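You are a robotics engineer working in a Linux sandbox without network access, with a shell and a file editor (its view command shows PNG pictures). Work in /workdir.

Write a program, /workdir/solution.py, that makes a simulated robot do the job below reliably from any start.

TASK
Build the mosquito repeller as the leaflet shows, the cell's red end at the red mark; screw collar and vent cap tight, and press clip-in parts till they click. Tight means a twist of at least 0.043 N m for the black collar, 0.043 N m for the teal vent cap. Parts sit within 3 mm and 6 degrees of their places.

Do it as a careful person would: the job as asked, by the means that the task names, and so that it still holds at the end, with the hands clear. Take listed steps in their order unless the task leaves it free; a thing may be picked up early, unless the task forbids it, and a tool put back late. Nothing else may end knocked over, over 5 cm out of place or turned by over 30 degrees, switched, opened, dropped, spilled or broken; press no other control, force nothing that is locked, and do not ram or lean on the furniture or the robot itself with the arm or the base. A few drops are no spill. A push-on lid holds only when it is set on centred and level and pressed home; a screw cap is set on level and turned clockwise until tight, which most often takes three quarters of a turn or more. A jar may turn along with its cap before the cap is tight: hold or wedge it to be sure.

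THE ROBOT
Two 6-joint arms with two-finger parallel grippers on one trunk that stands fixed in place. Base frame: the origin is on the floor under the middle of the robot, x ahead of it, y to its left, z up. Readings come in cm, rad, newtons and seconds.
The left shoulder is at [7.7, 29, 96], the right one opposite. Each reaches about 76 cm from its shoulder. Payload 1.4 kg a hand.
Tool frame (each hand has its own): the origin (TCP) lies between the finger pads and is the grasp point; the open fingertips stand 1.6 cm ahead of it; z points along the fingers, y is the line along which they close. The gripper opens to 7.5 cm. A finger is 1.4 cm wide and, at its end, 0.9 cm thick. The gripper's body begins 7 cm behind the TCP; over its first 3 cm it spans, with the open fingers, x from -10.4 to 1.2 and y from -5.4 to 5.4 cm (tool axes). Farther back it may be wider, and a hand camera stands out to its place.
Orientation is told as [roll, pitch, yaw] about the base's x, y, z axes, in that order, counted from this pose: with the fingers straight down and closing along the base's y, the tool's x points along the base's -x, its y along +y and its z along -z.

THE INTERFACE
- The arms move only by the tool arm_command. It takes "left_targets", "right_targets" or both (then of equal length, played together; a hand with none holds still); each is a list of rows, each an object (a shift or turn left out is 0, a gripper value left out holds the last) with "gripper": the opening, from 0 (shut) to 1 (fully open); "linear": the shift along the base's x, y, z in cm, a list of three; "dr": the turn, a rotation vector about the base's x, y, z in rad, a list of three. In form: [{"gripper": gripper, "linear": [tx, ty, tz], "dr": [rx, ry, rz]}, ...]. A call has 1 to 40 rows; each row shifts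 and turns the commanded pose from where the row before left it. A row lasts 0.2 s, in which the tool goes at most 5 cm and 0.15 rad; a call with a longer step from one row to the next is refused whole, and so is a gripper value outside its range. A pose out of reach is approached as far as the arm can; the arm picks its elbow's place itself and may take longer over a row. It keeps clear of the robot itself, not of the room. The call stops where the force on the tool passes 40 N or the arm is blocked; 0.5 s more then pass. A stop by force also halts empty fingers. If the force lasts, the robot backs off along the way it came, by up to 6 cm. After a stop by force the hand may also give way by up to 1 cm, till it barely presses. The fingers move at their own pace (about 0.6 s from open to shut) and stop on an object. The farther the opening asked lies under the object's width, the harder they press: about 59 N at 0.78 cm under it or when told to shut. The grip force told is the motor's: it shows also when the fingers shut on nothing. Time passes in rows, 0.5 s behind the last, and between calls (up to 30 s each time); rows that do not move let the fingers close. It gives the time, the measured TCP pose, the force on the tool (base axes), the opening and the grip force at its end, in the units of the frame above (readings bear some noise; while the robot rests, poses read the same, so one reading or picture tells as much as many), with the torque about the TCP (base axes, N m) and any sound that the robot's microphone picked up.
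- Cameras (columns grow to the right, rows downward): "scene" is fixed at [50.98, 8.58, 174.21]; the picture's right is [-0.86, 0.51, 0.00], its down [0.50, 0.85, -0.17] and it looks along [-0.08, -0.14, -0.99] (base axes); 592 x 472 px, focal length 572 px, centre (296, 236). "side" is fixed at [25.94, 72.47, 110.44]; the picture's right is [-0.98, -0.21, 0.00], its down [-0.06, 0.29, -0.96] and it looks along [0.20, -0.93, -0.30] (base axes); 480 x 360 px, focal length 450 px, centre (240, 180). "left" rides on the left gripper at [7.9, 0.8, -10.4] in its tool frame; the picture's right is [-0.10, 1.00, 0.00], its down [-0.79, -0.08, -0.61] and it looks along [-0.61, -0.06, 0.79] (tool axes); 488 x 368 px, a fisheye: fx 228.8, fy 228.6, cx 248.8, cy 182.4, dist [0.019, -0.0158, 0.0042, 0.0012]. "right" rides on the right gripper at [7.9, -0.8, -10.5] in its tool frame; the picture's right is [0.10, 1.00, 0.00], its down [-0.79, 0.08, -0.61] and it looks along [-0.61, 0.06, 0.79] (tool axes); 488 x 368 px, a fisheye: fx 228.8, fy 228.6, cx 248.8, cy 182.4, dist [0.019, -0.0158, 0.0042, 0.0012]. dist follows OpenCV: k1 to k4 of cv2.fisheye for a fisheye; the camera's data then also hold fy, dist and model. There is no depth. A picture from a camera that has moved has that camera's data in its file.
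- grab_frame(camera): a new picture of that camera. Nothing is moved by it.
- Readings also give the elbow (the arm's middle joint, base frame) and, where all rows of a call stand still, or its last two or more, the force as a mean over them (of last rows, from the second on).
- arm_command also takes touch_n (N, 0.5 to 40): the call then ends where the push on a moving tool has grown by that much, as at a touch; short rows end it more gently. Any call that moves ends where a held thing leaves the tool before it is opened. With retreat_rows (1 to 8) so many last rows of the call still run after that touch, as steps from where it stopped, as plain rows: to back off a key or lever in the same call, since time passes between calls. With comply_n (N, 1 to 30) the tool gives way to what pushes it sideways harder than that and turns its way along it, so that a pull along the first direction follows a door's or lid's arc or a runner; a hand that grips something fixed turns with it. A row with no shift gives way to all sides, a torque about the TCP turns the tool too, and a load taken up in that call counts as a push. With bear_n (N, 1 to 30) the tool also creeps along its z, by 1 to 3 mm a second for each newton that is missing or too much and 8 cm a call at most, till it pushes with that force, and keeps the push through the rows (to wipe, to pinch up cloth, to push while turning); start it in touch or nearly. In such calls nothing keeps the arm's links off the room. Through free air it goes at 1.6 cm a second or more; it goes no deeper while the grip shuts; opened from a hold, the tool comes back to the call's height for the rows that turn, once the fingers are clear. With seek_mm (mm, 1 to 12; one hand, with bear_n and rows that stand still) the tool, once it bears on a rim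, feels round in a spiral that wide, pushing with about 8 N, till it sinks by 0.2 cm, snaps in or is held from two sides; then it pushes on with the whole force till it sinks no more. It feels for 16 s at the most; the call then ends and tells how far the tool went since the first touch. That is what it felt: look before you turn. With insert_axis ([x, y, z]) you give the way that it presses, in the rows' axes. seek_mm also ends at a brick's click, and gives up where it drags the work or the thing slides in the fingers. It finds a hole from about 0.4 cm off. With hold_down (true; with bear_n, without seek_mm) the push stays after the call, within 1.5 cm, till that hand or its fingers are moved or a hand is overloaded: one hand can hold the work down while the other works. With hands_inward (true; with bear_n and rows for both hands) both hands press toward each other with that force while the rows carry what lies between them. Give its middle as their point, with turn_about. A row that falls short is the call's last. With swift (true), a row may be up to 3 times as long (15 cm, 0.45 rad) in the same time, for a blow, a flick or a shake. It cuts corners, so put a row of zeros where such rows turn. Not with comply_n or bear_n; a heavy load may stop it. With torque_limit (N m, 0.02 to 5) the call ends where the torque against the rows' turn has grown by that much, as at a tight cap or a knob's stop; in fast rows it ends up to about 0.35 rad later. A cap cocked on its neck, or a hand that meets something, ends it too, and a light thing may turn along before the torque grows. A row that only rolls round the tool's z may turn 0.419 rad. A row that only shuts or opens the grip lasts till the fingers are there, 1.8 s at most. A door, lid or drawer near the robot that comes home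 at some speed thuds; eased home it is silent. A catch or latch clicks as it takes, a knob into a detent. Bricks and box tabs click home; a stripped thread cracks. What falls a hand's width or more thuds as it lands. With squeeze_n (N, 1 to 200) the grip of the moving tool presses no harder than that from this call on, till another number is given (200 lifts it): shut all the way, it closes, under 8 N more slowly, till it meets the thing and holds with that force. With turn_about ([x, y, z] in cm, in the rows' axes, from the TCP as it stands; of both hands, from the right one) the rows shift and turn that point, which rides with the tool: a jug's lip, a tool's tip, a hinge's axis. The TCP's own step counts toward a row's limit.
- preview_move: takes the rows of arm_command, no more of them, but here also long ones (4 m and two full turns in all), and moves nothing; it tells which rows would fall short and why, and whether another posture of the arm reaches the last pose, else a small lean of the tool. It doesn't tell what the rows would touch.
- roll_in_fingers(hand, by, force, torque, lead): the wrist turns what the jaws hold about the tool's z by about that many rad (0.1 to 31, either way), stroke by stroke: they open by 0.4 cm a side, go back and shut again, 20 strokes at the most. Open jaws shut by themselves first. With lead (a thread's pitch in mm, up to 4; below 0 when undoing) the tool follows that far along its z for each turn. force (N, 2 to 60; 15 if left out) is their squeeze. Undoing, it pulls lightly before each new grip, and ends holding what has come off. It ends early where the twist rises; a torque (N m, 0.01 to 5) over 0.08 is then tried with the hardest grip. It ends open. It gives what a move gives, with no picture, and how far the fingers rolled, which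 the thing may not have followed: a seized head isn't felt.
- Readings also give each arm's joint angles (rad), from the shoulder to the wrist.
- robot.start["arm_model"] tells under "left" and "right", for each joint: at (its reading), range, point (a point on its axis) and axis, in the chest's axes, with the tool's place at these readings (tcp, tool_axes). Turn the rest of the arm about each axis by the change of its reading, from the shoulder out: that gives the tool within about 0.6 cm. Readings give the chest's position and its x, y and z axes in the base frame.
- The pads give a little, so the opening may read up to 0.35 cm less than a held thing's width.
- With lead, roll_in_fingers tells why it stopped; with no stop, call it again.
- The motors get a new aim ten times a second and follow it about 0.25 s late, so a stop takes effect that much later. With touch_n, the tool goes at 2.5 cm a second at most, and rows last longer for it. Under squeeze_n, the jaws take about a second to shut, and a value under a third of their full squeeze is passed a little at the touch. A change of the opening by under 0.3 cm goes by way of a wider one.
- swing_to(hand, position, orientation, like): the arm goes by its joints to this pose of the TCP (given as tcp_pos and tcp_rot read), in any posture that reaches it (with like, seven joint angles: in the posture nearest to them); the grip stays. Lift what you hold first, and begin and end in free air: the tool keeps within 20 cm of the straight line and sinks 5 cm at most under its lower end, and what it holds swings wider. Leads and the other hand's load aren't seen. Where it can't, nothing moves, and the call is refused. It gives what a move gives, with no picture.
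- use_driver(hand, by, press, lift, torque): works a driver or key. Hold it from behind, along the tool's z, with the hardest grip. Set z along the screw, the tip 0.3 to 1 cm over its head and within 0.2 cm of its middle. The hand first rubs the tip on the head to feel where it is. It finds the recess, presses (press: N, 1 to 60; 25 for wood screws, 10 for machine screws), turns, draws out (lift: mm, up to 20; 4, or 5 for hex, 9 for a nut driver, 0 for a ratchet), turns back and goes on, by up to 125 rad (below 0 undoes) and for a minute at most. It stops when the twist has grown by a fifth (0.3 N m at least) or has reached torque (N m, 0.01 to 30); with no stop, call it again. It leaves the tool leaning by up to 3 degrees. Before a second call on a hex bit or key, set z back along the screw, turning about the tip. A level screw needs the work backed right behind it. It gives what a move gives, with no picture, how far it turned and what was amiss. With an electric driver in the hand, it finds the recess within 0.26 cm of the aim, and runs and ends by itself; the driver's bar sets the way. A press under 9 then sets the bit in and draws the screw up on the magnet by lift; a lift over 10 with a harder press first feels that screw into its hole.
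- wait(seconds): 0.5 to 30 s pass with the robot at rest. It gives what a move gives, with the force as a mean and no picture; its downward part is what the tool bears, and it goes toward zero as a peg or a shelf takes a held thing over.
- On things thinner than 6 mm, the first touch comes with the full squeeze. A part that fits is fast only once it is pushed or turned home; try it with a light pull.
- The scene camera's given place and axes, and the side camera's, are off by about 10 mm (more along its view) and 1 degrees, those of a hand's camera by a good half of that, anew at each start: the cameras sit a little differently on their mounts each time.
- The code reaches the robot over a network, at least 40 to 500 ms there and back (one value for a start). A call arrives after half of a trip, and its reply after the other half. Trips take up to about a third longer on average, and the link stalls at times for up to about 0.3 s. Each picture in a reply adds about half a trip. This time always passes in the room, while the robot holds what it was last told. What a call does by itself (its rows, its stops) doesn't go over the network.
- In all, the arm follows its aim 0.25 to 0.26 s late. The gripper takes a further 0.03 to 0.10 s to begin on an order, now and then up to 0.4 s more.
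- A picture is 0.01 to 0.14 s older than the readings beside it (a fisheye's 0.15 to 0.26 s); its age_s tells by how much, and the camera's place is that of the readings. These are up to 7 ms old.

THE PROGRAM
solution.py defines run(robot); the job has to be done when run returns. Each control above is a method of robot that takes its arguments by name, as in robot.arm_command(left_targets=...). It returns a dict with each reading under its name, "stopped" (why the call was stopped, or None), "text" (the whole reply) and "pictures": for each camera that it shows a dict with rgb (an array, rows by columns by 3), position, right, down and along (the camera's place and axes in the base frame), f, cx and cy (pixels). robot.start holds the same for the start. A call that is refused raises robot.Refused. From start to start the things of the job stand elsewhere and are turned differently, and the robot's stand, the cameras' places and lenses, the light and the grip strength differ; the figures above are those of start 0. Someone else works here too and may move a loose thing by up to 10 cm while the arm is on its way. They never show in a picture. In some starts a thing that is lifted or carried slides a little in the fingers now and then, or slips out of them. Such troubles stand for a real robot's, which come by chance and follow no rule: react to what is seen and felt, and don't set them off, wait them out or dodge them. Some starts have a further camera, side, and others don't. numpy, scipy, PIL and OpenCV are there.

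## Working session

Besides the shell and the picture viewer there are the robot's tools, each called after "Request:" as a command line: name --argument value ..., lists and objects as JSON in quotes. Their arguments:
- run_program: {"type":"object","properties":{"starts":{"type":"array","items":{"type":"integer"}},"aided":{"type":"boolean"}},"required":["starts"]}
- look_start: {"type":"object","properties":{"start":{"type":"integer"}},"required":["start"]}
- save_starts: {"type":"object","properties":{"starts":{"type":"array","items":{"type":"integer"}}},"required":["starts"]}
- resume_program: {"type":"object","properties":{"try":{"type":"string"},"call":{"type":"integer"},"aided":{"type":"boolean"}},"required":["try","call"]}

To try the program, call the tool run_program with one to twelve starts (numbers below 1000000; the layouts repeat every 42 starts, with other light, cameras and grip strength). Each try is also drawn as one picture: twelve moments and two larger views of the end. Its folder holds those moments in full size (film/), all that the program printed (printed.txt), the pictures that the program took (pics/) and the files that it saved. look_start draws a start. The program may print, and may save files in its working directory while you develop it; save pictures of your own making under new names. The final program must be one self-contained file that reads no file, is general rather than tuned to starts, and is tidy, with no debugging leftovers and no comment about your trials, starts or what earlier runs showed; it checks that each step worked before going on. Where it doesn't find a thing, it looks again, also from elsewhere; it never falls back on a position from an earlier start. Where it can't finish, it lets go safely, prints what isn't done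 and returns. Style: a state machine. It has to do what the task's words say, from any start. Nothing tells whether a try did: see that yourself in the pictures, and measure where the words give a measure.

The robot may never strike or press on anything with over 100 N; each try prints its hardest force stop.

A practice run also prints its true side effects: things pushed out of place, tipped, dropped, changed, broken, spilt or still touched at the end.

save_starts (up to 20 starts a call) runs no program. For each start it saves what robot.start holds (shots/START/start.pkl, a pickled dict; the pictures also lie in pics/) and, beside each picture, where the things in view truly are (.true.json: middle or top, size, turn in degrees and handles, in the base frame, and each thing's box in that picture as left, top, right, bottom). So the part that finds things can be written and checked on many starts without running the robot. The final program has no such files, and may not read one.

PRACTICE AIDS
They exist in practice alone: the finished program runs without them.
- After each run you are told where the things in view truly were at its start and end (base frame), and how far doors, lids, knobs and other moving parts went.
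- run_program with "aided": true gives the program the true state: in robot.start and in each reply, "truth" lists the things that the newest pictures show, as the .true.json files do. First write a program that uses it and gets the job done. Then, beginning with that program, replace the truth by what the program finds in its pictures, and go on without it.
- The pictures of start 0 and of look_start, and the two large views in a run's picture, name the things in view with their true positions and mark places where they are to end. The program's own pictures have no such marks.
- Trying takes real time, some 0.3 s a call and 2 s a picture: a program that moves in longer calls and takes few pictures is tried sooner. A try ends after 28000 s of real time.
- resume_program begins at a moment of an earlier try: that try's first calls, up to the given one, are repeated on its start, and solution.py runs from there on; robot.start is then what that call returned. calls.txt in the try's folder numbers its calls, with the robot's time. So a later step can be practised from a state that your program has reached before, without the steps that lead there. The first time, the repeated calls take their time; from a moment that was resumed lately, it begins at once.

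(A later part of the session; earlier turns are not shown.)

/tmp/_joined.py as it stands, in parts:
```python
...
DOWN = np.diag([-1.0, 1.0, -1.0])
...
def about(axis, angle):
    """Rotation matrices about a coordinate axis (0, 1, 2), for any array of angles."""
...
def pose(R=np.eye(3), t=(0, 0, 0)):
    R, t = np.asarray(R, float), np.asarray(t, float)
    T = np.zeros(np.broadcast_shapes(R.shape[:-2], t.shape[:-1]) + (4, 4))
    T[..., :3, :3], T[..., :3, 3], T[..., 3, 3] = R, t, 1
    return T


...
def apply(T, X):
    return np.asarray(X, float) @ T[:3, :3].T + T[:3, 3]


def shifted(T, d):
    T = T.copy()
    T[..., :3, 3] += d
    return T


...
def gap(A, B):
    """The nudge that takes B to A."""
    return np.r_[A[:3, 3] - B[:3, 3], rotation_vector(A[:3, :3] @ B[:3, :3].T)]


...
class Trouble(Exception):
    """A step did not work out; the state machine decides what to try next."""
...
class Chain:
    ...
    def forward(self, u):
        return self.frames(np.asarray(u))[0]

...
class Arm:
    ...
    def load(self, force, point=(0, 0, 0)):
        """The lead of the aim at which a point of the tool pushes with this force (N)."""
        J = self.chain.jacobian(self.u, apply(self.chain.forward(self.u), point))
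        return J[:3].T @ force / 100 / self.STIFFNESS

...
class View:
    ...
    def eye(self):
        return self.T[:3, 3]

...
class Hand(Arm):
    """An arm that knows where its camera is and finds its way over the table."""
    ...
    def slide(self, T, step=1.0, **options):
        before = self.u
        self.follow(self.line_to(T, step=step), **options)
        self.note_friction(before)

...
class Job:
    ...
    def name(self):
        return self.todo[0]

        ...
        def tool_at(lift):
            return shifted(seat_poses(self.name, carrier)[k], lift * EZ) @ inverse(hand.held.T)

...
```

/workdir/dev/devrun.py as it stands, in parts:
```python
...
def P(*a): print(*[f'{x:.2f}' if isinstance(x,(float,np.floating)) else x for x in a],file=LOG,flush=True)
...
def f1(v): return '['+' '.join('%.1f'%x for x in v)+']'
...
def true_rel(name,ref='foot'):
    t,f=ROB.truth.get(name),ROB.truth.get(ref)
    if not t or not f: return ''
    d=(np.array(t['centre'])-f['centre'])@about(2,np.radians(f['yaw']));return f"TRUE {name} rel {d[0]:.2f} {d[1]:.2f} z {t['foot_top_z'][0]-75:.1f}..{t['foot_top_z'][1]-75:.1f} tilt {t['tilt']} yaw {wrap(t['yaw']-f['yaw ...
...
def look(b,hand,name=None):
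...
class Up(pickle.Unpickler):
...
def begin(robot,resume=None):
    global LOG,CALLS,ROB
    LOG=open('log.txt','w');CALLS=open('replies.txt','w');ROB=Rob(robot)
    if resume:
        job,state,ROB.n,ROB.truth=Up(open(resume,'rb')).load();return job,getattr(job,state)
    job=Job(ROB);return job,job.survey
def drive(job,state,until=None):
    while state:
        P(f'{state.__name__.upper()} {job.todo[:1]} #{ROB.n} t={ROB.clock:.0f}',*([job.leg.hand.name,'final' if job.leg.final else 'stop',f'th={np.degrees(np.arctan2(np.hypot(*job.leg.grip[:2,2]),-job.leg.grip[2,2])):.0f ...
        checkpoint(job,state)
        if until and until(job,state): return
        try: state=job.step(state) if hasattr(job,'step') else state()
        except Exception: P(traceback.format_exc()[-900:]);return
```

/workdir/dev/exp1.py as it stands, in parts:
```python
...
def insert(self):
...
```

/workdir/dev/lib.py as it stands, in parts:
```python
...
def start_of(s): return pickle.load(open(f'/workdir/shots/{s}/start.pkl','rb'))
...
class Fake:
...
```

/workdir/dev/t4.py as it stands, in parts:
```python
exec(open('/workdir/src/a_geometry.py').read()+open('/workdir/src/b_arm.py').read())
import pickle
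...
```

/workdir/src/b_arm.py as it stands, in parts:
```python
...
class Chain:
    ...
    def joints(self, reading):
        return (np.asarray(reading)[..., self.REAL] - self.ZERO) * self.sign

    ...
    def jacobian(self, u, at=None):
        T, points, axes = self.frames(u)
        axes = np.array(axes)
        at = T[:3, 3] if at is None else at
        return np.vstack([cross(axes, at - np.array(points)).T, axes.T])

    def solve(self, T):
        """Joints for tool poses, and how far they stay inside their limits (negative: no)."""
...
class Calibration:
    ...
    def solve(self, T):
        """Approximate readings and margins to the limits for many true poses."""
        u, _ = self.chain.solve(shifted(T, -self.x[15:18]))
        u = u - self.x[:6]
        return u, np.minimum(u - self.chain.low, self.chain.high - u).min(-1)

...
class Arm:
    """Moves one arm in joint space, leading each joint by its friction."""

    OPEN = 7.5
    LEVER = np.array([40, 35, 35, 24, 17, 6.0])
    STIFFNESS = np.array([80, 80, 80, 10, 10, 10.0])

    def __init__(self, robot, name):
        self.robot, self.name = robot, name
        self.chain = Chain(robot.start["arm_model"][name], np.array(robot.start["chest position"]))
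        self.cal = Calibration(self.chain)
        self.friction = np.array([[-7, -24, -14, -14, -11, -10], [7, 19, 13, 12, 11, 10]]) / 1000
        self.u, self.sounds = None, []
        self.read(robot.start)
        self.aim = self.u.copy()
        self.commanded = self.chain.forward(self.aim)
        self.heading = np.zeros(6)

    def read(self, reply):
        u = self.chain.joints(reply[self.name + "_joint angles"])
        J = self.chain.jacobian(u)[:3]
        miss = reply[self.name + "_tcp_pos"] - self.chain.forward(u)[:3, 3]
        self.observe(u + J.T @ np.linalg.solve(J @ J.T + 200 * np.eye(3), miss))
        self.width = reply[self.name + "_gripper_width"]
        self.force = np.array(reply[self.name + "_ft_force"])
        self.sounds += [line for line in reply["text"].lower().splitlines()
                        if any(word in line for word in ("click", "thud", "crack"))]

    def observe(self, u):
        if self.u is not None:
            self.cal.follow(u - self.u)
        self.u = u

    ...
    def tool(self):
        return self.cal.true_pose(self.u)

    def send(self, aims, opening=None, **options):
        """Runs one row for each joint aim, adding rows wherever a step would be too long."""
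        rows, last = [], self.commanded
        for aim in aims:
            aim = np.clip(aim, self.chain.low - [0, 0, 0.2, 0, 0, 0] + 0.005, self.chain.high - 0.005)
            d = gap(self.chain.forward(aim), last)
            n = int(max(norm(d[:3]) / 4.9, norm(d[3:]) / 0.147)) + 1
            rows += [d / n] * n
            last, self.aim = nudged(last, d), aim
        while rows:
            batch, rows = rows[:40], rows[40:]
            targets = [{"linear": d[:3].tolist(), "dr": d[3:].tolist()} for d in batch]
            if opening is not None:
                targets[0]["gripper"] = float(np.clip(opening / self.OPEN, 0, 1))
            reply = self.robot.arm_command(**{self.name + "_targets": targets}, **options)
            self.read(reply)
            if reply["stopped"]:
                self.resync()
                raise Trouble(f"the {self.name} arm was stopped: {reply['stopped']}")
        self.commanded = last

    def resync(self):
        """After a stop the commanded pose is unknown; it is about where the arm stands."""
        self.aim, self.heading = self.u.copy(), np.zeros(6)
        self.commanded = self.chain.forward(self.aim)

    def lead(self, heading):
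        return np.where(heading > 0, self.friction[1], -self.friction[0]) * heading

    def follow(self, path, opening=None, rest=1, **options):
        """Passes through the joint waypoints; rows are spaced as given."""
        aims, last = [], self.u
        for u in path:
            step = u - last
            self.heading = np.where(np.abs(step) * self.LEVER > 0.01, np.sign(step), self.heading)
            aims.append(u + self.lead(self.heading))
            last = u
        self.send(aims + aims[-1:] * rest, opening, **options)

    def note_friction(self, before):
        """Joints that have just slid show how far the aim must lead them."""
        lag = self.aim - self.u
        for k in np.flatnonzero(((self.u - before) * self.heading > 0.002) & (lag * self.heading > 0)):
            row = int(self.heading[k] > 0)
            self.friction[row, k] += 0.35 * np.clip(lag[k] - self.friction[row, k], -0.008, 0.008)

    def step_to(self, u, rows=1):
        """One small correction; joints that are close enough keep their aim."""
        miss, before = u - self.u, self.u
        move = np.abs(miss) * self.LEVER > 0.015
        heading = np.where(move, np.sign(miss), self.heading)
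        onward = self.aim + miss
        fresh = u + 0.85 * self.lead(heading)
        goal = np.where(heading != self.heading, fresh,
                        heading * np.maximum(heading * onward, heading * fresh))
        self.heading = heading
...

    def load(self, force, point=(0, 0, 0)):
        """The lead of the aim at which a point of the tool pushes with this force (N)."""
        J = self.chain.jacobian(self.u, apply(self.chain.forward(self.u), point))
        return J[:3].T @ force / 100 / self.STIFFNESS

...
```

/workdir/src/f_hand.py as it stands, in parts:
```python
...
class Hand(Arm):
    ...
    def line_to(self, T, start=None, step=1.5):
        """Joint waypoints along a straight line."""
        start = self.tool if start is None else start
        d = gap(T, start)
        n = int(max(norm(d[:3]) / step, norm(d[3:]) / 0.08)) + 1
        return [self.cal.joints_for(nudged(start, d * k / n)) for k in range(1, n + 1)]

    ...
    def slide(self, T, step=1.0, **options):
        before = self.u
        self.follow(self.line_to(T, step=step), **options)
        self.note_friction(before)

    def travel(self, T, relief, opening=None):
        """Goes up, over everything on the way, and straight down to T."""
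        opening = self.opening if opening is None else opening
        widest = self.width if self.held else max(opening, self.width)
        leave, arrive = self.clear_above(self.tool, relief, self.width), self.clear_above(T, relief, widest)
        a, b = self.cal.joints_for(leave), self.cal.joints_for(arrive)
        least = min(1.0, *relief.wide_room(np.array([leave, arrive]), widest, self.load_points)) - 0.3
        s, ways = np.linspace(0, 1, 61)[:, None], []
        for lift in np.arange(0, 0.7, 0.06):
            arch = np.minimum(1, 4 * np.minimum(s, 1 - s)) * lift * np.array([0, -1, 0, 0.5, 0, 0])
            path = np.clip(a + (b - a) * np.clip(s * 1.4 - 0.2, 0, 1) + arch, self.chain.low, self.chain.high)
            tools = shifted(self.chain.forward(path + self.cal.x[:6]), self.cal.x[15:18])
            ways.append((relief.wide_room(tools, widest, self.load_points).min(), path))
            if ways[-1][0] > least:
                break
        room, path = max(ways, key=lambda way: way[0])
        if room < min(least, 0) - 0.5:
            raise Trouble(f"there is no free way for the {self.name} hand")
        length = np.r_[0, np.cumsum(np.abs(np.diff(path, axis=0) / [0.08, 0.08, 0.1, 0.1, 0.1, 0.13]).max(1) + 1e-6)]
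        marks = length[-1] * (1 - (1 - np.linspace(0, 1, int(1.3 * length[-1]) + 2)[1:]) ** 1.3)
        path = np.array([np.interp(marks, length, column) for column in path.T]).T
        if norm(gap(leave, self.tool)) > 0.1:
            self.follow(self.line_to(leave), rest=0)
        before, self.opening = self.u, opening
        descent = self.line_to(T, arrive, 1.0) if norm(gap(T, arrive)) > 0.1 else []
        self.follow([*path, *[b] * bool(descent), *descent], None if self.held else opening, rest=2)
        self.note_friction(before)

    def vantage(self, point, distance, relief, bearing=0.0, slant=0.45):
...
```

```bash
cd /workdir/runs/014*; sed -n '/^PICK.*#122/,/^INSERT/p;/^PICK.*#177/,/^FIT/p' log.txt | cut -c1-160; grep -E '^(18[5-9]|19[0-2]) ' replies.txt | sed 's/left_//g' | cut -c1-200; cd ../..; ls runs/014*/L01[3-9]*| xargs -n1 basename | tr '\n' ' '
```

```text
PICK ['cover'] #122 t=229 left final th=0 1.62
  #126 look l  [1.1 -0.0 0.3 -0.1 -0.2 -0.2] cover 1.08 [0.2 0.2 -0.0 0.0 0.0 -0.1]
  #129 look l  [-0.5 0.3 0.1 0.2 0.0 -0.1] cover 0.98 [0.1 -0.1 -0.1 0.0 0.0 0.1]
  settle 5 [-2.9 3.2 0.4 0.5 1.0 -0.1]
FIT ['cover'] #136 t=256
  #139 look l  [0.7 -0.6 0.5 -0.3 -0.1 0.3] foot 1.13 [-0.7 -0.6 0.1 -0.0 -0.0 -0.8] held 1.02 [-0.1 -0.1 1.9 -0.0 -1.5 0.1]
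  #142 look l  [0.0 1.3 0.7 0.1 0.1 -0.0] foot 1.13 [-0.1 -0.3 0.0 -0.0 -0.0 -0.0] held 1.18 [0.9 0.0 -0.3 0.0 -0.9 -0.1]
  settle 5 [2.2 1.1 1.6 0.5 -0.2 -0.1]
  #149 look l  [-0.5 -1.4 0.6 -0.2 0.1 0.0] foot 1.12 [0.1 0.2 0.0 -0.0 0.0 -0.0] held 1.19 [-0.0 0.0 -0.4 -0.0 -0.8 -0.0]
  settle 5 [3.0 -0.3 3.7 -0.3 -1.2 0.1]
INSERT ['cover'] #154 t=278
PICK ['button'] #177 t=323 left final th=0 1.13
  #180 look l  [0.4 0.0 -1.0 -0.0 -0.2 0.3] button 0.75 [0.0 0.3 -0.0 0.0 -0.0 0.4]
  #183 look l  [-0.6 -0.3 1.2 0.0 0.1 -0.1] button 0.67 [0.4 -0.2 -0.0 0.0 -0.0 -0.7]
  settle 5 [4.5 2.2 -1.4 0.0 -0.8 -0.1]
FIT ['button'] #190 t=342
185 | arm_command | {} | clock: 335.3 | tcp_pos: [39.41, 9.09, 77.68] | tcp_rot: [-0.003, -0.008, 0.928] | ft_force: [-8.6, 1.1, 11.4] | ft_torque: [0.41, -0.05, 0.21] | gripper_width: 3.34 | grasp_fo
186 | arm_command | {} | clock: 336.4 | tcp_pos: [39.44, 9.14, 77.7] | tcp_rot: [-0.005, -0.011, 0.929] | ft_force: [-6.2, -0.5, 12.4] | ft_torque: [0.34, 0.05, 0.23] | gripper_width: 3.35 | grasp_for
187 | arm_command | {} | clock: 337.5 | tcp_pos: [39.46, 9.16, 77.7] | tcp_rot: [-0.005, -0.012, 0.929] | ft_force: [-5.6, -1.1, 12.6] | ft_torque: [0.35, 0.1, 0.27] | gripper_width: 3.35 | grasp_forc
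188 | arm_command | {} | clock: 338.6 | tcp_pos: [39.48, 9.17, 77.69] | tcp_rot: [-0.005, -0.014, 0.927] | ft_force: [-5.3, -0.8, 12.2] | ft_torque: [0.4, 0.16, 0.27] | gripper_width: 3.35 | grasp_for
189 | arm_command | {} | clock: 339.9 | tcp_pos: [38.94, 9.64, 77.61] | tcp_rot: [0.025, -0.021, 0.923] | ft_force: [-7.9, -0.7, 14.1] | mean force: [-6.94, -0.97, 12.77] | ft_torque: [0.26, -0.09, 0.
190 | arm_command | {} | clock: 341.8 | tcp_pos: [39.31, 9.48, 79.4] | tcp_rot: [-0.004, -0.028, 0.925] | ft_force: [0.8, -1.0, -1.9] | ft_torque: [-0.08, -0.07, -0.05] | gripper_width: 1.52 | grasp_f
191 | arm_command | {} | clock: 342.9 | tcp_pos: [39.45, 9.41, 79.71] | tcp_rot: [-0.012, -0.03, 0.925] | ft_force: [3.6, -2.6, -1.7] | ft_torque: [-0.03, 0.07, -0.01] | gripper_width: 1.52 | grasp_fo
192 | arm_command | {} | clock: 349.1 | tcp_pos: [36.75, 13.05, 80.54] | tcp_rot: [0.045, -0.044, -1.375] | ft_force: [0.2, -0.8, 0.3] | mean force: [4.14, -4.28, -1.5] | ft_torque: [-0.01, -0.01, -0.
L0139_foot.png L0142_foot.png L0149_foot.png L0159_foot.png L0163_cover.png L0177_cover.png L0180_button.png L0183_button.png 
```

```bash
cd /workdir/dev; cat > t16.py <<'E'
import devrun as D
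from devrun import *
D.ROB=None
for f in sorted(glob.glob('/workdir/runs/01[24]*/ck*.pkl')):
    job,st,n,_=Up(open(f,'rb')).load()
    if st not in('fit','set_down','pick'): continue
    h=job.leg.hand;print(f[14:17],n,st,h.name[0],'lag',np.round((h.aim-h.u)*1000).astype(int),h.heading.astype(int),'fr',np.round(h.friction*1000).astype(int).tolist(),np.round(norm(gap(h.commanded,h.chain.forward(h.aim))),3))
E
python3 t16.py | sed 's/  */ /g'; grep -E '^(5[4-9]|6[0-4]) ' ../runs/012*/replies.txt | sed 's/left_//g' | grep -v grab | cut -d'|' -f1,5-9 | cut -c1-170
```

```text
012 26 pick r lag [ -5 -10 -20 15 -8 -12] [-1 -1 -1 1 -1 -1] fr [[-7, -18, -18, -14, -10, -10], [8, 16, 13, 13, 10, 10]] 0.0
012 39 set_down r lag [ -5 -28 -25 16 9 5] [-1 -1 -1 1 1 1] fr [[-5, -21, -22, -9, -10, -11], [6, 22, 10, 15, 9, 8]] 0.0
012 50 pick l lag [ 11 -17 6 14 9 6] [ 1 -1 1 1 1 1] fr [[-5, -23, -14, -13, -11, -12], [7, 18, 13, 12, 10, 10]] 0.0
012 64 fit l lag [ 3 -36 -18 14 10 -9] [ 1 -1 -1 1 1 -1] fr [[-4, -28, -16, -11, -10, -10], [4, 21, 14, 9, 10, 9]] 0.0
012 89 pick r lag [ -7 -16 13 8 0 6] [-1 -1 1 1 -1 1] fr [[-5, -20, -23, -7, -5, -10], [4, 28, 11, 14, 8, 8]] 0.0
012 101 set_down r lag [ -4 -23 -21 12 -5 -11] [-1 -1 -1 1 -1 -1] fr [[-3, -21, -22, -13, -5, -11], [5, 22, 9, 13, 10, 8]] 0.0
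012 110 pick l lag [ 7 -24 -5 7 -13 -12] [ 1 -1 -1 1 -1 -1] fr [[-6, -25, -12, -15, -10, -10], [4, 20, 9, 10, 10, 10]] 0.0
012 121 fit l lag [ -7 -34 -14 6 10 12] [-1 -1 -1 1 1 1] fr [[-6, -28, -14, -13, -10, -8], [4, 22, 9, 9, 10, 10]] 0.0
012 146 pick l lag [ 0 -32 -2 0 -7 -8] [ 1 -1 -1 1 -1 -1] fr [[-6, -30, -12, -13, -9, -9], [3, 20, 8, 6, 10, 10]] 0.0
014 64 fit l lag [ 3 -36 -18 14 10 -9] [ 1 -1 -1 1 1 -1] fr [[-4, -28, -16, -11, -10, -10], [4, 21, 14, 9, 10, 9]] 0.0
014 99 pick r lag [ -7 -16 13 8 0 6] [-1 -1 1 1 -1 1] fr [[-5, -20, -23, -7, -5, -10], [4, 28, 11, 14, 8, 8]] 0.0
014 113 set_down r lag [ -2 -24 -20 15 -6 5] [-1 -1 -1 1 -1 1] fr [[-3, -20, -22, -11, -5, -11], [5, 20, 8, 16, 9, 6]] 0.0
014 122 pick l lag [ -5 -25 -58 62 2 2] [ 1 -1 -1 1 1 -1] fr [[-4, -37, -21, -13, -8, -7], [4, 20, 8, 25, 10, 10]] 0.0
014 136 fit l lag [ 3 -55 -52 43 5 7] [-1 -1 -1 1 1 1] fr [[-4, -50, -32, -9, -10, -12], [13, 20, 7, 31, 7, 8]] 0.0
014 177 pick l lag [ 11 -45 -45 65 16 -13] [ 1 -1 -1 1 1 -1] fr [[-5, -53, -37, -10, -11, -7], [7, 22, 7, 42, 16, 10]] 0.0
014 190 fit l lag [ 14 -47 -56 84 17 -9] [ 1 -1 -1 1 1 -1] fr [[-5, -51, -38, -13, -11, -9], [13, 19, 7, 45, 19, 8]] 0.0
55 | tcp_pos: [39.67, -0.82, 79.21] | tcp_rot: [-0.003, -0.026, 0.004] | ft_force: [0.2, 0.2, 2.8] | ft_torque: [0.07, 0.0, -0.06] | gripper_width: 4.21 
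56 | tcp_pos: [39.67, -0.84, 79.19] | tcp_rot: [-0.003, -0.026, 0.004] | ft_force: [0.7, 0.5, 1.7] | mean force: [0.3, 0.4, 2.26] | ft_torque: [0.08, 0.02, -0.05] 
58 | tcp_pos: [39.65, -0.94, 78.79] | tcp_rot: [-0.005, -0.028, 0.002] | ft_force: [0.4, 2.3, 2.7] | ft_torque: [0.12, 0.03, -0.03] | gripper_width: 4.21 
59 | tcp_pos: [39.5, -1.0, 78.38] | tcp_rot: [0.0, -0.016, 0.0] | ft_force: [-6.8, 7.6, 0.1] | ft_torque: [0.03, -0.08, -0.06] | gripper_width: 4.21 
60 | tcp_pos: [39.75, -0.92, 78.6] | tcp_rot: [-0.005, -0.017, 0.005] | ft_force: [5.6, -4.4, -0.9] | ft_torque: [0.1, 0.0, -0.04] | gripper_width: 4.21 
61 | tcp_pos: [39.51, -0.84, 78.43] | tcp_rot: [-0.004, -0.021, 0.005] | ft_force: [6.3, -5.9, -0.9] | ft_torque: [0.04, 0.08, -0.09] | gripper_width: 4.21 
62 | tcp_pos: [40.02, -0.99, 78.98] | tcp_rot: [-0.012, -0.031, 0.003] | ft_force: [0.8, -1.0, -2.8] | ft_torque: [-0.09, 0.02, 0.07] | gripper_width: 4.21 
63 | tcp_pos: [40.09, -0.96, 79.01] | tcp_rot: [-0.009, -0.037, 0.001] | ft_force: [2.4, -2.3, 0.0] | mean force: [2.71, -2.49, -0.78] | ft_torque: [-0.09, 0.01, 0.09] 
64 | tcp_pos: [40.0, -0.84, 80.41] | tcp_rot: [-0.003, -0.03, 0.0] | ft_force: [1.2, 0.4, -2.9] | ft_torque: [-0.05, -0.02, 0.08] | gripper_width: 1.67 
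```

```bash
cd /workdir/runs/014*; grep -B1 -A1 seek_mm replies.txt | sed 's/left_//g;s/| right_[^|]*//g' | cut -c1-420; grep -h -o '| [^|]*joints allow[^|]*' replies.txt | head -2; cat replies.txt | tr '|' '\n' | grep -v -E '^ ?(clock|left_|right_|\{|[0-9]+ $|arm_command|wait|grab|taken)' | sed 's/[-0-9.]\+/N/g' | sort | uniq -c
```

```text
78 | arm_command | {} | clock: 144.9 | tcp_pos: [39.19, 17.62, 79.32] | tcp_rot: [0.005, -0.014, -0.009] | ft_force: [-1.1, 0.0, 1.5] | ft_torque: [-0.02, 0.06, -0.02] | gripper_width: 1.66 | grasp_force: 56.5 | left joints allow a turn about the tool's z of: [2.443, -1.745]
79 | arm_command | {'bear_n': 12, 'seek_mm': 4, 'insert_axis': [0, 0, -1]} | clock: 163.2 | tcp_pos: [39.28, 17.62, 78.89] | tcp_rot: [0.007, -0.035, -0.009] | ft_force: [-1.6, 0.4, 10.0] | mean force: [-0.18, 0.23, 9.69] | ft_torque: [0.13, 0.03, 0.05] | gripper_width: 1.66 | grasp_force: 57.0 | left joints allow a turn about the tool's z of: [2.443, -1.745] | the left tool went since the first touch: [-0.03, -0.01,
80 | wait | {'seconds': 0.5} | clock: 164.5 | tcp_pos: [39.28, 17.62, 78.89] | tcp_rot: [0.007, -0.035, -0.009] | ft_force: [-0.8, 1.1, 10.5] | mean force: [-0.71, 0.26, 9.76] | ft_torque: [0.13, 0.05, 0.02] | gripper_width: 1.66 | grasp_force: 56.7 
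--
156 | arm_command | {} | clock: 280.8 | tcp_pos: [39.42, 17.77, 79.64] | tcp_rot: [0.007, 0.014, 0.002] | ft_force: [1.3, 0.1, 8.9] | ft_torque: [0.09, 0.3, 0.0] | gripper_width: 2.57 | grasp_force: 56.8 | left joints allow a turn about the tool's z of: [2.443, -1.745]
157 | arm_command | {'bear_n': 12, 'seek_mm': 4, 'insert_axis': [0, 0, -1]} | clock: 297.9 | tcp_pos: [39.34, 17.46, 79.62] | tcp_rot: [0.012, 0.03, -0.002] | ft_force: [7.4, 0.0, 12.0] | mean force: [0.64, 0.38, 10.51] | ft_torque: [0.08, 0.42, -0.06] | gripper_width: 2.57 | grasp_force: 56.8 | left joints allow a turn about the tool's z of: [2.443, -1.745] | the left tool went since the first touch: [-0.02, -0.1, -
158 | wait | {'seconds': 0.5} | clock: 299.2 | tcp_pos: [39.31, 17.46, 79.62] | tcp_rot: [0.012, 0.03, -0.002] | ft_force: [6.4, -0.6, 10.9] | mean force: [6.59, -0.36, 10.77] | ft_torque: [0.07, 0.29, -0.05] | gripper_width: 2.57 | grasp_force: 56.7 
| left joints allow a turn about the tool's z of: [2.443, -1.745]
| left joints allow a turn about the tool's z of: [2.443, -1.745]
     71  left joints allow a turn about the tool's z of: [N, N]
      3  left joints allow a turn about the tool's z of: [N, N] 
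     14  right joints allow a turn about the tool's z of: [N, N]
      1  stopped in row N (left hand): the held thing left the tool; the commanded pose is now the measured one
      2  the left tool went since the first touch: [N, N, N]
```

```bash
cd /workdir; python3 - <<'E'
s=open('/workdir/src/b_arm.py').read()
s=s.replace('''        J = self.chain.jacobian(u)[:3]
        miss = reply[self.name + "_tcp_pos"] - self.chain.forward(u)[:3, 3]
        self.observe(u + J.T @ np.linalg.solve(J @ J.T + 200 * np.eye(3), miss))
''','''        told = pose(Rotation.from_euler("xyz", reply[self.name + "_tcp_rot"]).as_matrix() @ DOWN, reply[self.name + "_tcp_pos"])
        weights = np.repeat([0.08, 1.3], 3)
        J = weights[:, None] * self.chain.jacobian(u)
        self.observe(u + np.linalg.solve(J.T @ J + np.eye(6), J.T @ (weights * gap(told, self.chain.forward(u)))))
''')
open('/workdir/src/b_arm.py','w').write(s)
E
cp solution.py dev/exp2.py; cat > solution.py <<'E'
import sys
sys.path.insert(0,'/workdir/dev')
from lib import *
def run(robot):
    h=Hand(robot,'left');rng=np.random.default_rng(1);out=[];f=open('log.txt','w')
    T=pose(about(2,.3)@DOWN,(40,22,86));h.slide(T,3);u0=h.u.copy();F=np.array([[-5,-25,-12,-11,-10,-9],[4,18,11,7,9,9]])/1000
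    d=h.heading.copy()
    for i in range(200):
        kind=i%5;move=rng.random(6)<.7;nd=np.where(np.abs(h.u-u0)>.015,np.sign(u0-h.u),rng.choice([-1,1],6));rev=nd!=d
        step=rng.uniform(.001,.007,6)*nd;a,b=h.aim.copy(),h.u.copy();lead=np.where(nd>0,F[1],F[0]);mid=b+F.mean(0)
        aim=np.where(move,b+step+lead,a if kind<4 else mid);d=np.where(move,nd,d)
        if kind==0: rows=[aim]
        elif kind==1: rows=[a+(aim-a)*s for s in(.7,.9,.97,1)]
        elif kind==2: rows=[a+(aim-a)*(1-(1-s)**3) for s in np.arange(1,9)/8]
        elif kind==3: rows=[aim-move*lead*s for s in(.8,.5,.5,.0,.6,0,.6,0,.6)]+[aim-move*lead*.6]
        else: rows=[aim-move*(step*s+lead*.5*s) for s in np.linspace(1,0,7)]
        h.send(rows);u1=h.u.copy();r=robot.wait(seconds=.5);h.read(r)
        out.append((kind,move,rev,nd,step,b,u1,h.u.copy(),h.aim.copy(),r['left_mean force'],r['left_ft_torque']))
    pickle.dump(out,open('fr.pkl','wb'))
    class R:
        def arm_command(s,**k): r=robot.arm_command(**k);print([l for l in r['text'].splitlines() if not l.startswith(('right','chest','truth','left_'))],file=f,flush=True);return r
    h.robot=R();h.slide(pose(about(2,-1.2)@about(1,-.3)@DOWN,(30,5,90)),3);print(h.aim-h.u,file=f)
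    for k in range(3):
        r=h.robot.arm_command(left_targets=[{'linear':[0,0,.3]}],touch_n=.5);print(r['left_tcp_pos'],r['left_ft_force'],file=f)
E
cat > dev/t15.py <<'E'
from lib import *
o=pickle.load(open(sorted(glob.glob('/workdir/runs/*/fr.pkl'))[-1],'rb'))
kind,move,rev,nd,step,b,u1,u,aim,F,Tq=[np.array([r[k] for r in o]) for k in range(11)]
e=(u-b-step)*nd*1000
for k in range(5):
  for r in(0,1): print(k,'rev' if r else 'on ',*['%+.1f/%.1f'%(x.mean(),x.std()) for j in range(6) for x in[e[(kind==k)&move[:,j]&(rev[:,j]==r),j]]],end=' | ')
  print('idle',*['%.1f'%((u-b)[(kind==k)&~move[:,j],j].std()*1000) for j in range(6)])
print('late',((u-u1)*1000).std(0))
h=Arm(Fake(start_of(30)),'left');tau=np.array([h.chain.jacobian(x).T@np.r_[f/100,t] for x,f,t in zip(u,F,Tq)])
for j in range(6):
    p=np.polyfit((aim-u)[:,j],tau[:,j],1);print(j,p,'resid mrad %.1f'%((tau[:,j]-np.polyval(p,(aim-u)[:,j])).std()/abs(p[0])*1000))
E
```

```text
(no output)
```

Request:
run_program --starts '[30]' --aided true

```text
start 30: the program ran to its end; ended at 694 s after 405 calls; force stops 0; side effects: none; picture: runs/015_start30/film.png
truly, at the start (base frame, cm): weighted heater foot middle [39.0, 20.0, 76.6], turned -90.0 degrees; green heater cell middle [44.8, -18.5, 77.1], turned -90.0 degrees; amber refill middle [46.1, 6.1, 79.1], turned 89.0 degrees; beige wick middle [46.0, -12.0, 79.4], turned -90.0 degrees; teal cell cover middle [39.2, -30.5, 75.9], turned -36.0 degrees; white wick holder middle [46.9, 12.9, 75.7], turned -97.0 degrees; black collar middle [30.0, -11.0, 77.5], turned 157.0 degrees; white heater shell middle [28.4, 17.4, 78.7], turned -141.0 degrees; brown heating ring middle [38.8, -5.7, 77.1], turned -90.0 degrees; teal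 vent cap middle [32.0, 2.4, 77.6], turned 94.0 degrees; orange button cap middle [39.8, 9.5, 75.8], turned -171.0 degrees; green lamp lens middle [28.7, -22.8, 75.8], turned 150.0 degrees; grey parts pad middle [38.8, -7.5, 75.7], turned -90.0 degrees; mosquito repeller leaflet middle [61.5, 2.0, 88.3], turned -90.0 degrees
truly, at the end (base frame, cm): weighted heater foot middle [39.0, 20.0, 76.6], turned -90.0 degrees; green heater cell middle [44.8, -18.5, 77.1], turned -90.0 degrees; amber refill middle [46.1, 6.1, 79.1], turned 89.0 degrees; beige wick middle [46.0, -12.0, 79.4], turned -90.0 degrees; teal cell cover middle [39.2, -30.5, 75.9], turned -36.0 degrees; white wick holder middle [46.9, 12.9, 75.7], turned -97.0 degrees; black collar middle [30.0, -11.0, 77.5], turned 157.0 degrees; white heater shell middle [28.4, 17.4, 78.7], turned -141.0 degrees; brown heating ring middle [38.8, -5.7, 77.1], turned -90.0 degrees; teal vent cap middle [32.0, 2.4, 77.6], turned 94.0 degrees; orange button cap middle [39.8, 9.5, 75.8], turned -171.0 degrees; green lamp lens middle [28.7, -22.8, 75.8], turned 150.0 degrees; grey parts pad middle [38.8, -7.5, 75.7], turned -90.0 degrees; mosquito repeller leaflet middle [61.5, 2.0, 88.3], turned -90.0 degrees
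```

```bash
cd /workdir/dev; python3 t15.py; cat ../runs/015*/log.txt | cut -c1-400
```

```text
0 on  -1.4/1.7 +0.3/2.7 -2.8/2.8 -1.4/3.0 -2.3/2.5 -0.5/2.2 | 0 rev +1.6/1.7 +0.6/2.0 +0.2/2.7 +0.1/2.2 -0.4/1.7 -0.4/1.4 | idle 1.3 0.9 2.2 2.9 0.6 2.5
1 on  -1.3/1.4 -1.1/1.6 -2.3/2.5 -1.3/2.1 -2.7/2.1 -0.6/1.7 | 1 rev +1.5/1.3 -0.5/1.9 -1.4/2.8 -0.9/2.1 +0.2/1.5 -1.4/1.6 | idle 0.7 2.5 2.3 2.0 1.0 0.7
2 on  -0.5/1.6 +0.4/2.2 -1.1/2.5 -0.0/3.0 -1.9/2.3 -1.0/2.4 | 2 rev +1.5/1.4 -0.9/1.5 -1.5/2.9 -0.0/2.3 -0.9/1.7 -0.1/1.8 | idle 1.2 2.4 1.8 3.4 2.3 2.0
3 on  -2.0/1.0 -3.1/1.5 -2.8/1.5 -3.4/2.0 -4.1/1.2 -2.8/1.7 | 3 rev +0.7/1.0 -1.3/1.6 -1.9/1.1 -1.5/2.1 -0.9/1.6 -2.1/1.4 | idle 1.1 2.2 2.2 2.7 2.2 1.6
4 on  -1.0/1.3 -0.7/2.6 -2.3/1.8 -0.6/2.9 -2.6/2.3 -0.9/2.1 | 4 rev +0.3/1.5 -1.7/1.2 -0.5/3.8 +0.1/2.7 +0.2/2.1 -1.5/1.3 | idle 1.8 0.7 0.9 1.0 1.0 0.7
late [0.39 0.99 0.8  0.78 0.48 0.83]
0 [-33.37  -0.02] resid mrad 3.4
1 [-3.94  0.08] resid mrad 131.9
2 [-81.29  -0.06] resid mrad 9.2
3 [19.3  -0.03] resid mrad 45.0
4 [-5.48  0.01] resid mrad 16.1
5 [-6.23  0.  ] resid mrad 12.8
['clock: 690.1', 'left hand out of reach, approached as far as the arm can: row 19 (row 19: the arm would meet the other arm; short by 1.1 cm and 0.052 rad)', "left joints allow a turn about the tool's z of: [0.0, -2.443]"]
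[-0.05 -0.03 -0.02 -0.03 -0.02 -0.09]
['clock: 691.2', "left joints allow a turn about the tool's z of: [0.0, -2.443]", "stopped in row 1 (left hand): the force on the tool changed by as much as was asked; the commanded pose now lies on the row's line, as far along as the tool got"]
[30.54, 6.37, 89.69] [-0.3, -1.4, 0.1]
['clock: 692.6', "left joints allow a turn about the tool's z of: [0.0, -2.443]", "stopped in row 1 (left hand): the force on the tool changed by as much as was asked; the commanded pose now lies on the row's line, as far along as the tool got"]
[30.56, 6.39, 89.68] [-0.5, -0.6, 0.9]
['clock: 694.0', "left joints allow a turn about the tool's z of: [0.0, -2.443]", "stopped in row 1 (left hand): the force on the tool changed by as much as was asked; the commanded pose now lies on the row's line, as far along as the tool got"]
[30.57, 6.4, 89.69] [-0.1, -0.3, -0.2]
```

```bash
cd /workdir; python3 - <<'E'
s=open('/workdir/src/b_arm.py').read()
a=s.index('            self.read(reply)\n            if reply["stopped"]:');b=s.index('    def load(self')
s=s[:a]+'''            self.read(reply)
            if reply["stopped"] or "out of reach" in reply["text"]:
                self.resync()
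                raise Trouble(f"the {self.name} arm did not get through: {reply['stopped'] or 'out of reach'}")
        self.commanded = last

    def resync(self):
        """Stops and the robot's own routines shift the commanded pose; this sets it to where the arm stands."""
        self.aim = self.u.copy()
        self.commanded = T = self.chain.forward(self.aim)
        try:
            self.read(self.robot.swing_to(hand=self.name, position=T[:3, 3].tolist(), like=self.reading,
                                          orientation=Rotation.from_matrix(T[:3, :3] @ DOWN).as_euler("xyz").tolist()))
        except self.robot.Refused:
            pass

    def lead(self, heading):
        """How far the aim must be from a joint for it to slide (heading 1 or -1) or to rest (0)."""
        return self.friction.mean(0) + heading * np.ptp(self.friction, axis=0) / 2

    def heading(self, step):
        return np.sign(step) * (np.abs(step) * self.LEVER > 0.012)

    def adapt(self, goal, heading, gain):
        """A joint that fell short or went too far gets more or less lead the next time."""
        change = gain * np.clip(goal - self.u, -0.006, 0.006)
        self.friction += change * np.array([heading < 0, heading > 0])
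        self.friction = np.clip(self.friction, *np.sort([0.35 * self.FRICTION, 1.9 * self.FRICTION], axis=0))

    def follow(self, path, opening=None, free=True):
        """Passes through joint waypoints, one to a row, and comes to rest at the last."""
        headings = self.heading(np.diff([self.u, *path], axis=0))
        aims = [u + self.lead(heading) for u, heading in zip(path, headings)]
        moved = np.abs(path[-1] - self.u) > 0.01
        self.send([*aims, aims[-1], aims[-1], path[-1] + self.lead(0.3 * headings[-1])], opening)
        self.adapt(path[-1], headings[-1] * moved, 0.3 * free)

    def nudge(self, step, free=True):
        """A small step. Short pulses beyond the friction move a joint more evenly than a steady pull."""
        heading = self.heading(step)
        goal = self.u + step * np.abs(heading)
        self.send([goal + self.lead(share * heading) + 0.002 * share * heading for share in self.PULSES])
        self.adapt(goal, heading, 0.4 * free)

    def step_for(self, change, point):
        """The joint step that shifts a point of the tool and turns the tool as asked, play included."""
        step = np.linalg.solve(self.chain.jacobian(self.u, apply(self.chain.forward(self.u), point)), change)
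        return self.with_play(step)

    def with_play(self, step):
        side = np.clip(self.cal.side + step / (self.cal.PLAY + 0.001), -1, 1)
        return step + 0.7 * (side - self.cal.side) * self.cal.x[6:12]

    def settle(self, T, point=(0, 0, 0), within=0.05, height=0.1, tilt=0.012, tries=6):
        """Servoes the tool to pose T, judged at a point of the tool. The wrist does the last bit."""
        target = apply(T, point)
        for _ in range(tries):
            miss = np.r_[target - apply(self.tool, point), gap(T, self.tool)[3:]]
            if norm(miss[:2]) < within and abs(miss[2]) < height and norm(miss[3:]) < tilt:
                break
            J = self.chain.jacobian(self.u, apply(self.chain.forward(self.u), point))
            step = np.r_[0, 0, 0, np.linalg.lstsq(J[:2, 3:5], miss[:2], rcond=None)[0], 0]
            left = miss - J @ step
            by_wrist = abs(left[2]) < height and norm(left[3:]) < tilt
            self.nudge(self.with_play(step) if by_wrist else self.step_for(miss, point))

'''+s[b:]
s=s.replace('''        self.friction = np.array([[-7, -24, -14, -14, -11, -10], [7, 19, 13, 12, 11, 10]]) / 1000
''','''        self.friction = self.FRICTION.copy()
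''').replace('''    STIFFNESS = np''','''    FRICTION = np.array([[-5, -24, -14, -11, -10, -10], [5, 19, 11, 10, 10, 10]]) / 1000
    PULSES = (0.5, 1, 0.4, 1, 0.4, 1, 0.3, 0)
    STIFFNESS = np''').replace("        self.heading = np.zeros(6)\n","")
s=s.replace('''        u = self.chain.joints(reply[self.name + "_joint angles"])
''','''        self.reading = list(reply[self.name + "_joint angles"])
        u = self.chain.joints(self.reading)
''')
open('/workdir/src/b_arm.py','w').write(s)
s=open('/workdir/src/f_hand.py').read()
s=s.replace('''        before = self.u
        self.follow(self.line_to(T, step=step), **options)
        self.note_friction(before)
''','''        self.follow(self.line_to(T, step=step), **options)
''').replace('''            self.follow(self.line_to(leave), rest=0)
        before, self.opening = self.u, opening
''','''            self.slide(leave, 1.5)
        self.opening = opening
''').replace(''', None if self.held else opening, rest=2)
        self.note_friction(before)
''',''', None if self.held else opening)
''')
open('/workdir/src/f_hand.py','w').write(s)
E
cat > solution.py <<'E'
import sys
sys.path.insert(0,'/workdir/dev')
import devrun as D
from devrun import *
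def notes(r): return [l for l in r['text'].splitlines() if not re.match('clock|chest|left|right|truth',l)]
def insert(self):
    hand,part,bench,name=self.leg.hand,self.part,self.bench,self.name;tool_at,tip=self.tool_at,self.tip;del self.tool_at,self.tip
    def rel(): return f1((apply(hand.tool,tip())-apply(tool_at(0),tip()))*10)
    for k,r in enumerate((0,.07,.14,.07,.14,.2,.1,.28,0,.1)):
        o=r*about(2,2.4*k)[:,0]
        bench.look(hand,part.carrier);hand.settle(shifted(tool_at(part.entry+.12),o),tip(),within=.035,height=.06);a=rel()
        hand.nudge(hand.step_for(np.r_[0,0,-.25,0,0,0],tip()),False);b=rel()
        base=hand.aim.copy();hand.send([base+hand.load(-F*EZ,tip()) for F in(3,5,7,7,7,0)]);c=rel()
        P('TRY',f1(o*10),a,b,c,true_rel(name))
        if (hand.tool-tool_at(0))[2,3]>.35:
            bench.look(hand,part.carrier);d=rel();t=D.ROB.clock
            r=D.ROB.arm_command(**{hand.name+'_targets':[{}]*2},bear_n=8,seek_mm=4,insert_axis=[0,0,-1]);hand.read(r);e=rel();t=D.ROB.clock-t;t2=D.ROB.clock;hand.resync()
            P(' SEEK',d,e,rel(),f1(hand.force),'%.0f s %.0f s'%(t,D.ROB.clock-t2),*notes(r),true_rel(name))
        hand.slide(shifted(hand.tool,(part.entry+.3-(hand.tool-tool_at(0))[2,3])*EZ),.3)
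        if (hand.tool-tool_at(0))[2,3]<.5: P('stuck');return
Job.insert=insert
def run(robot):
    job,state=begin(robot)
    job.todo=['button']
    drive(job,state)
E
```

```text
(no output)
```

Request:
run_program --starts '[30]' --aided true

```text
start 30: the program ran to its end; ended at 337 s after 146 calls; force stops 0; side effects: mh button is still touched; picture: runs/016_start30/film.png
truly, at the start (base frame, cm): weighted heater foot middle [39.0, 20.0, 76.6], turned -90.0 degrees; green heater cell middle [44.8, -18.5, 77.1], turned -90.0 degrees; amber refill middle [46.1, 6.1, 79.1], turned 89.0 degrees; beige wick middle [46.0, -12.0, 79.4], turned -90.0 degrees; teal cell cover middle [39.2, -30.5, 75.9], turned -36.0 degrees; white wick holder middle [46.9, 12.9, 75.7], turned -97.0 degrees; black collar middle [30.0, -11.0, 77.5], turned 157.0 degrees; white heater shell middle [28.4, 17.4, 78.7], turned -141.0 degrees; brown heating ring middle [38.8, -5.7, 77.1], turned -90.0 degrees; teal vent cap middle [32.0, 2.4, 77.6], turned 94.0 degrees; orange button cap middle [39.8, 9.5, 75.8], turned -171.0 degrees; green lamp lens middle [28.7, -22.8, 75.8], turned 150.0 degrees; grey parts pad middle [38.8, -7.5, 75.7], turned -90.0 degrees; mosquito repeller leaflet middle [61.5, 2.0, 88.3], turned -90.0 degrees
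truly, at the end (base frame, cm): weighted heater foot middle [39.0, 20.0, 76.6], turned -90.0 degrees; green heater cell middle [44.8, -18.5, 77.1], turned -90.0 degrees; amber refill middle [46.1, 6.1, 79.1], turned 89.0 degrees; beige wick middle [46.0, -12.0, 79.4], turned -90.0 degrees; teal cell cover middle [39.2, -30.5, 75.9], turned -36.0 degrees; white wick holder middle [46.9, 12.9, 75.7], turned -97.0 degrees; black collar middle [30.0, -11.0, 77.5], turned 157.0 degrees; white heater shell middle [28.4, 17.4, 78.7], turned -141.0 degrees; brown heating ring middle [38.8, -5.7, 77.1], turned -90.0 degrees; teal vent cap middle [32.0, 2.4, 77.6], turned 94.0 degrees; orange button cap middle [37.1, 14.2, 78.9], turned -97.0 degrees; green lamp lens middle [28.7, -22.8, 75.8], turned 150.0 degrees; grey parts pad middle [38.8, -7.5, 75.7], turned -90.0 degrees; mosquito repeller leaflet middle [61.5, 2.0, 88.3], turned -90.0 degrees
```

```bash
cd /workdir/runs/016*; sed -n '/^PICK/,$p' log.txt | cut -c1-200 | sed 's/the left tool went since the first touch//' | awk '/TRY/{n++} n<3||!/look/'
```

```text
PICK ['button'] #26 t=55 left final th=0 1.13
  #29 look l  [4.5 -0.4 0.3 -0.2 -0.0 -0.1] button 0.98 [-0.4 0.4 0.0 -0.0 0.0 -0.9]
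  #32 look l  [-1.0 0.4 -0.5 0.1 0.2 -0.0] button 0.96 [0.3 -0.1 0.0 -0.0 0.0 1.3]
  settle 3 [0.4 0.4 0.4 -0.0 0.1 -0.0]
FIT ['button'] #37 t=86
  #40 look l  [1.3 -0.4 0.5 -0.1 -0.3 0.3] foot 1.19 [-0.2 0.1 0.0 -0.0 -0.0 -0.2] held 0.66 [-0.9 0.1 -0.2 -0.1 -1.7 -0.0]
  #43 look l  [0.0 -0.4 0.2 -0.2 0.1 0.1] foot 1.16 [0.1 0.0 0.0 0.0 0.0 0.1] held 1.05 [-0.7 -0.2 0.3 -0.0 -1.4 -0.0]
  settle 2 [-0.3 -0.0 -0.1 0.1 0.1 -0.1]
  #47 look l  [0.5 0.0 -0.2 -0.0 -0.1 0.1] foot 1.17 [0.0 -0.1 0.0 0.0 0.0 0.0] held 1.08 [-0.6 -0.0 0.4 -0.0 -1.1 -0.0]
  settle 2 [-0.1 -0.2 -0.8 0.1 0.1 -0.1]
INSERT ['button'] #49 t=108
  #51 look l  [0.2 -0.2 0.1 -0.1 -0.0 -0.3] foot 1.18 [-0.2 -0.1 0.0 -0.0 0.0 -0.0] held 1.16 [-0.4 -0.1 0.4 -0.0 -0.6 -0.0]
  settle 4 [0.3 -0.0 -0.4 0.0 0.1 0.1]
TRY [0.0 0.0 0.0] [-0.3 0.0 7.8] [0.3 -0.2 5.9] [3.3 -1.5 4.7] TRUE button rel 6.00 -1.60 z 2.3..4.1 tilt 4 yaw -5
  #59 look l  [0.9 -0.2 0.1 -0.1 -0.1 0.0] foot 1.18 [0.1 0.0 0.0 0.0 0.0 -0.1] held 1.13 [-0.5 0.0 0.4 -0.0 -0.5 -0.0]
 SEEK [4.6 -1.9 4.3] [4.6 -1.6 1.8] [5.1 -1.9 3.1] [0.1 -0.2 3.4] 19 s 1 s : [-0.06, 0.0, -0.02] TRUE button rel 5.90 -1.70 z 2.3..4.0 tilt 3 yaw -6
  #64 look l  [-0.5 -0.1 0.4 0.0 0.1 -0.2] foot 1.20 [-0.2 0.1 0.0 -0.0 -0.0 0.1] held 1.19 [-0.3 -0.0 0.4 -0.0 -0.3 -0.0]
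  settle 2 [-0.1 -0.3 -0.5 0.1 0.1 0.0]
TRY [-0.5 0.5 0.0] [-0.4 0.7 7.9] [0.3 0.5 5.9] [3.8 -1.3 3.9] TRUE button rel 5.90 -1.60 z 2.3..4.1 tilt 4 yaw -5
  #70 look l  [1.4 -0.2 -0.1 -0.1 -0.2 0.2] foot 1.20 [0.1 -0.1 0.0 -0.0 0.0 -0.1] held 1.15 [-0.3 -0.0 0.3 -0.0 -0.3 -0.0]
 SEEK [5.6 -1.6 3.4] [6.4 -1.5 0.9] [6.3 -1.8 2.1] [0.3 -1.5 3.3] 20 s 1 s : [-0.06, 0.0, -0.02] TRUE button rel 5.90 -1.70 z 2.3..4.0 tilt 3 yaw -6
  #75 look l  [-0.4 -0.3 0.3 -0.0 0.1 -0.1] foot 1.21 [-0.1 0.1 0.0 -0.0 -0.0 0.0] held 1.17 [-0.2 0.0 0.2 -0.0 -0.1 -0.0]
  settle 6 [0.2 0.0 0.1 0.1 -0.0 -0.0]
TRY [0.1 -1.4 0.0] [-0.1 -1.4 7.3] [-0.8 -1.1 4.2] [1.6 -2.3 3.3] TRUE button rel 6.00 -2.00 z 2.3..4.1 tilt 5 yaw -6
  settle 4 [-0.1 0.0 0.2 -0.3 0.1 0.1]
TRY [0.4 0.6 0.0] [0.5 0.5 7.2] [-0.1 1.3 3.4] [0.9 0.5 2.9] TRUE button rel 5.60 -2.00 z 2.3..4.1 tilt 5 yaw -6
  settle 2 [0.2 -0.2 0.2 0.0 -0.2 0.1]
TRY [-1.4 -0.2 0.0] [-1.5 -0.0 7.2] [-2.6 0.4 3.3] [-0.8 -0.3 2.6] TRUE button rel 5.90 -2.30 z 2.3..4.1 tilt 6 yaw -6
  settle 6 [-0.7 0.0 0.5 -0.2 -0.0 0.2]
TRY [1.7 -1.1 0.0] [2.3 -1.1 6.9] [1.6 -0.7 3.4] [3.2 -1.8 2.8] TRUE button rel 5.90 -1.80 z 2.3..4.1 tilt 5 yaw -6
  settle 4 [0.2 -0.1 0.3 -0.0 -0.0 -0.0]
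TRY [-0.3 1.0 0.0] [-0.5 1.1 7.1] [-0.4 0.9 4.3] [4.0 -0.9 2.9] TRUE button rel 5.80 -1.70 z 2.4..4.1 tilt 4 yaw -6
  settle 3 [0.2 0.1 0.2 -0.0 -0.0 -0.0]
TRY [-1.3 -2.5 0.0] [-1.5 -2.6 7.2] [-2.5 -2.3 3.6] [-0.4 -3.1 2.8] TRUE button rel 6.10 -2.20 z 2.3..4.1 tilt 5 yaw -7
  settle 6 [0.0 -0.2 0.3 -0.0 -0.0 0.1]
TRY [0.0 0.0 0.0] [-0.0 0.2 7.1] [-0.1 0.5 4.1] [4.6 -1.5 2.7] TRUE button rel 5.90 -1.70 z 2.4..4.1 tilt 4 yaw -7
  settle 2 [0.1 -0.3 0.1 -0.0 -0.1 -0.1]
TRY [-0.9 0.4 0.0] [-1.0 0.7 7.3] [-1.5 0.8 4.3] [3.6 -1.6 2.7] TRUE button rel 5.90 -1.80 z 2.4..4.1 tilt 4 yaw -7
```

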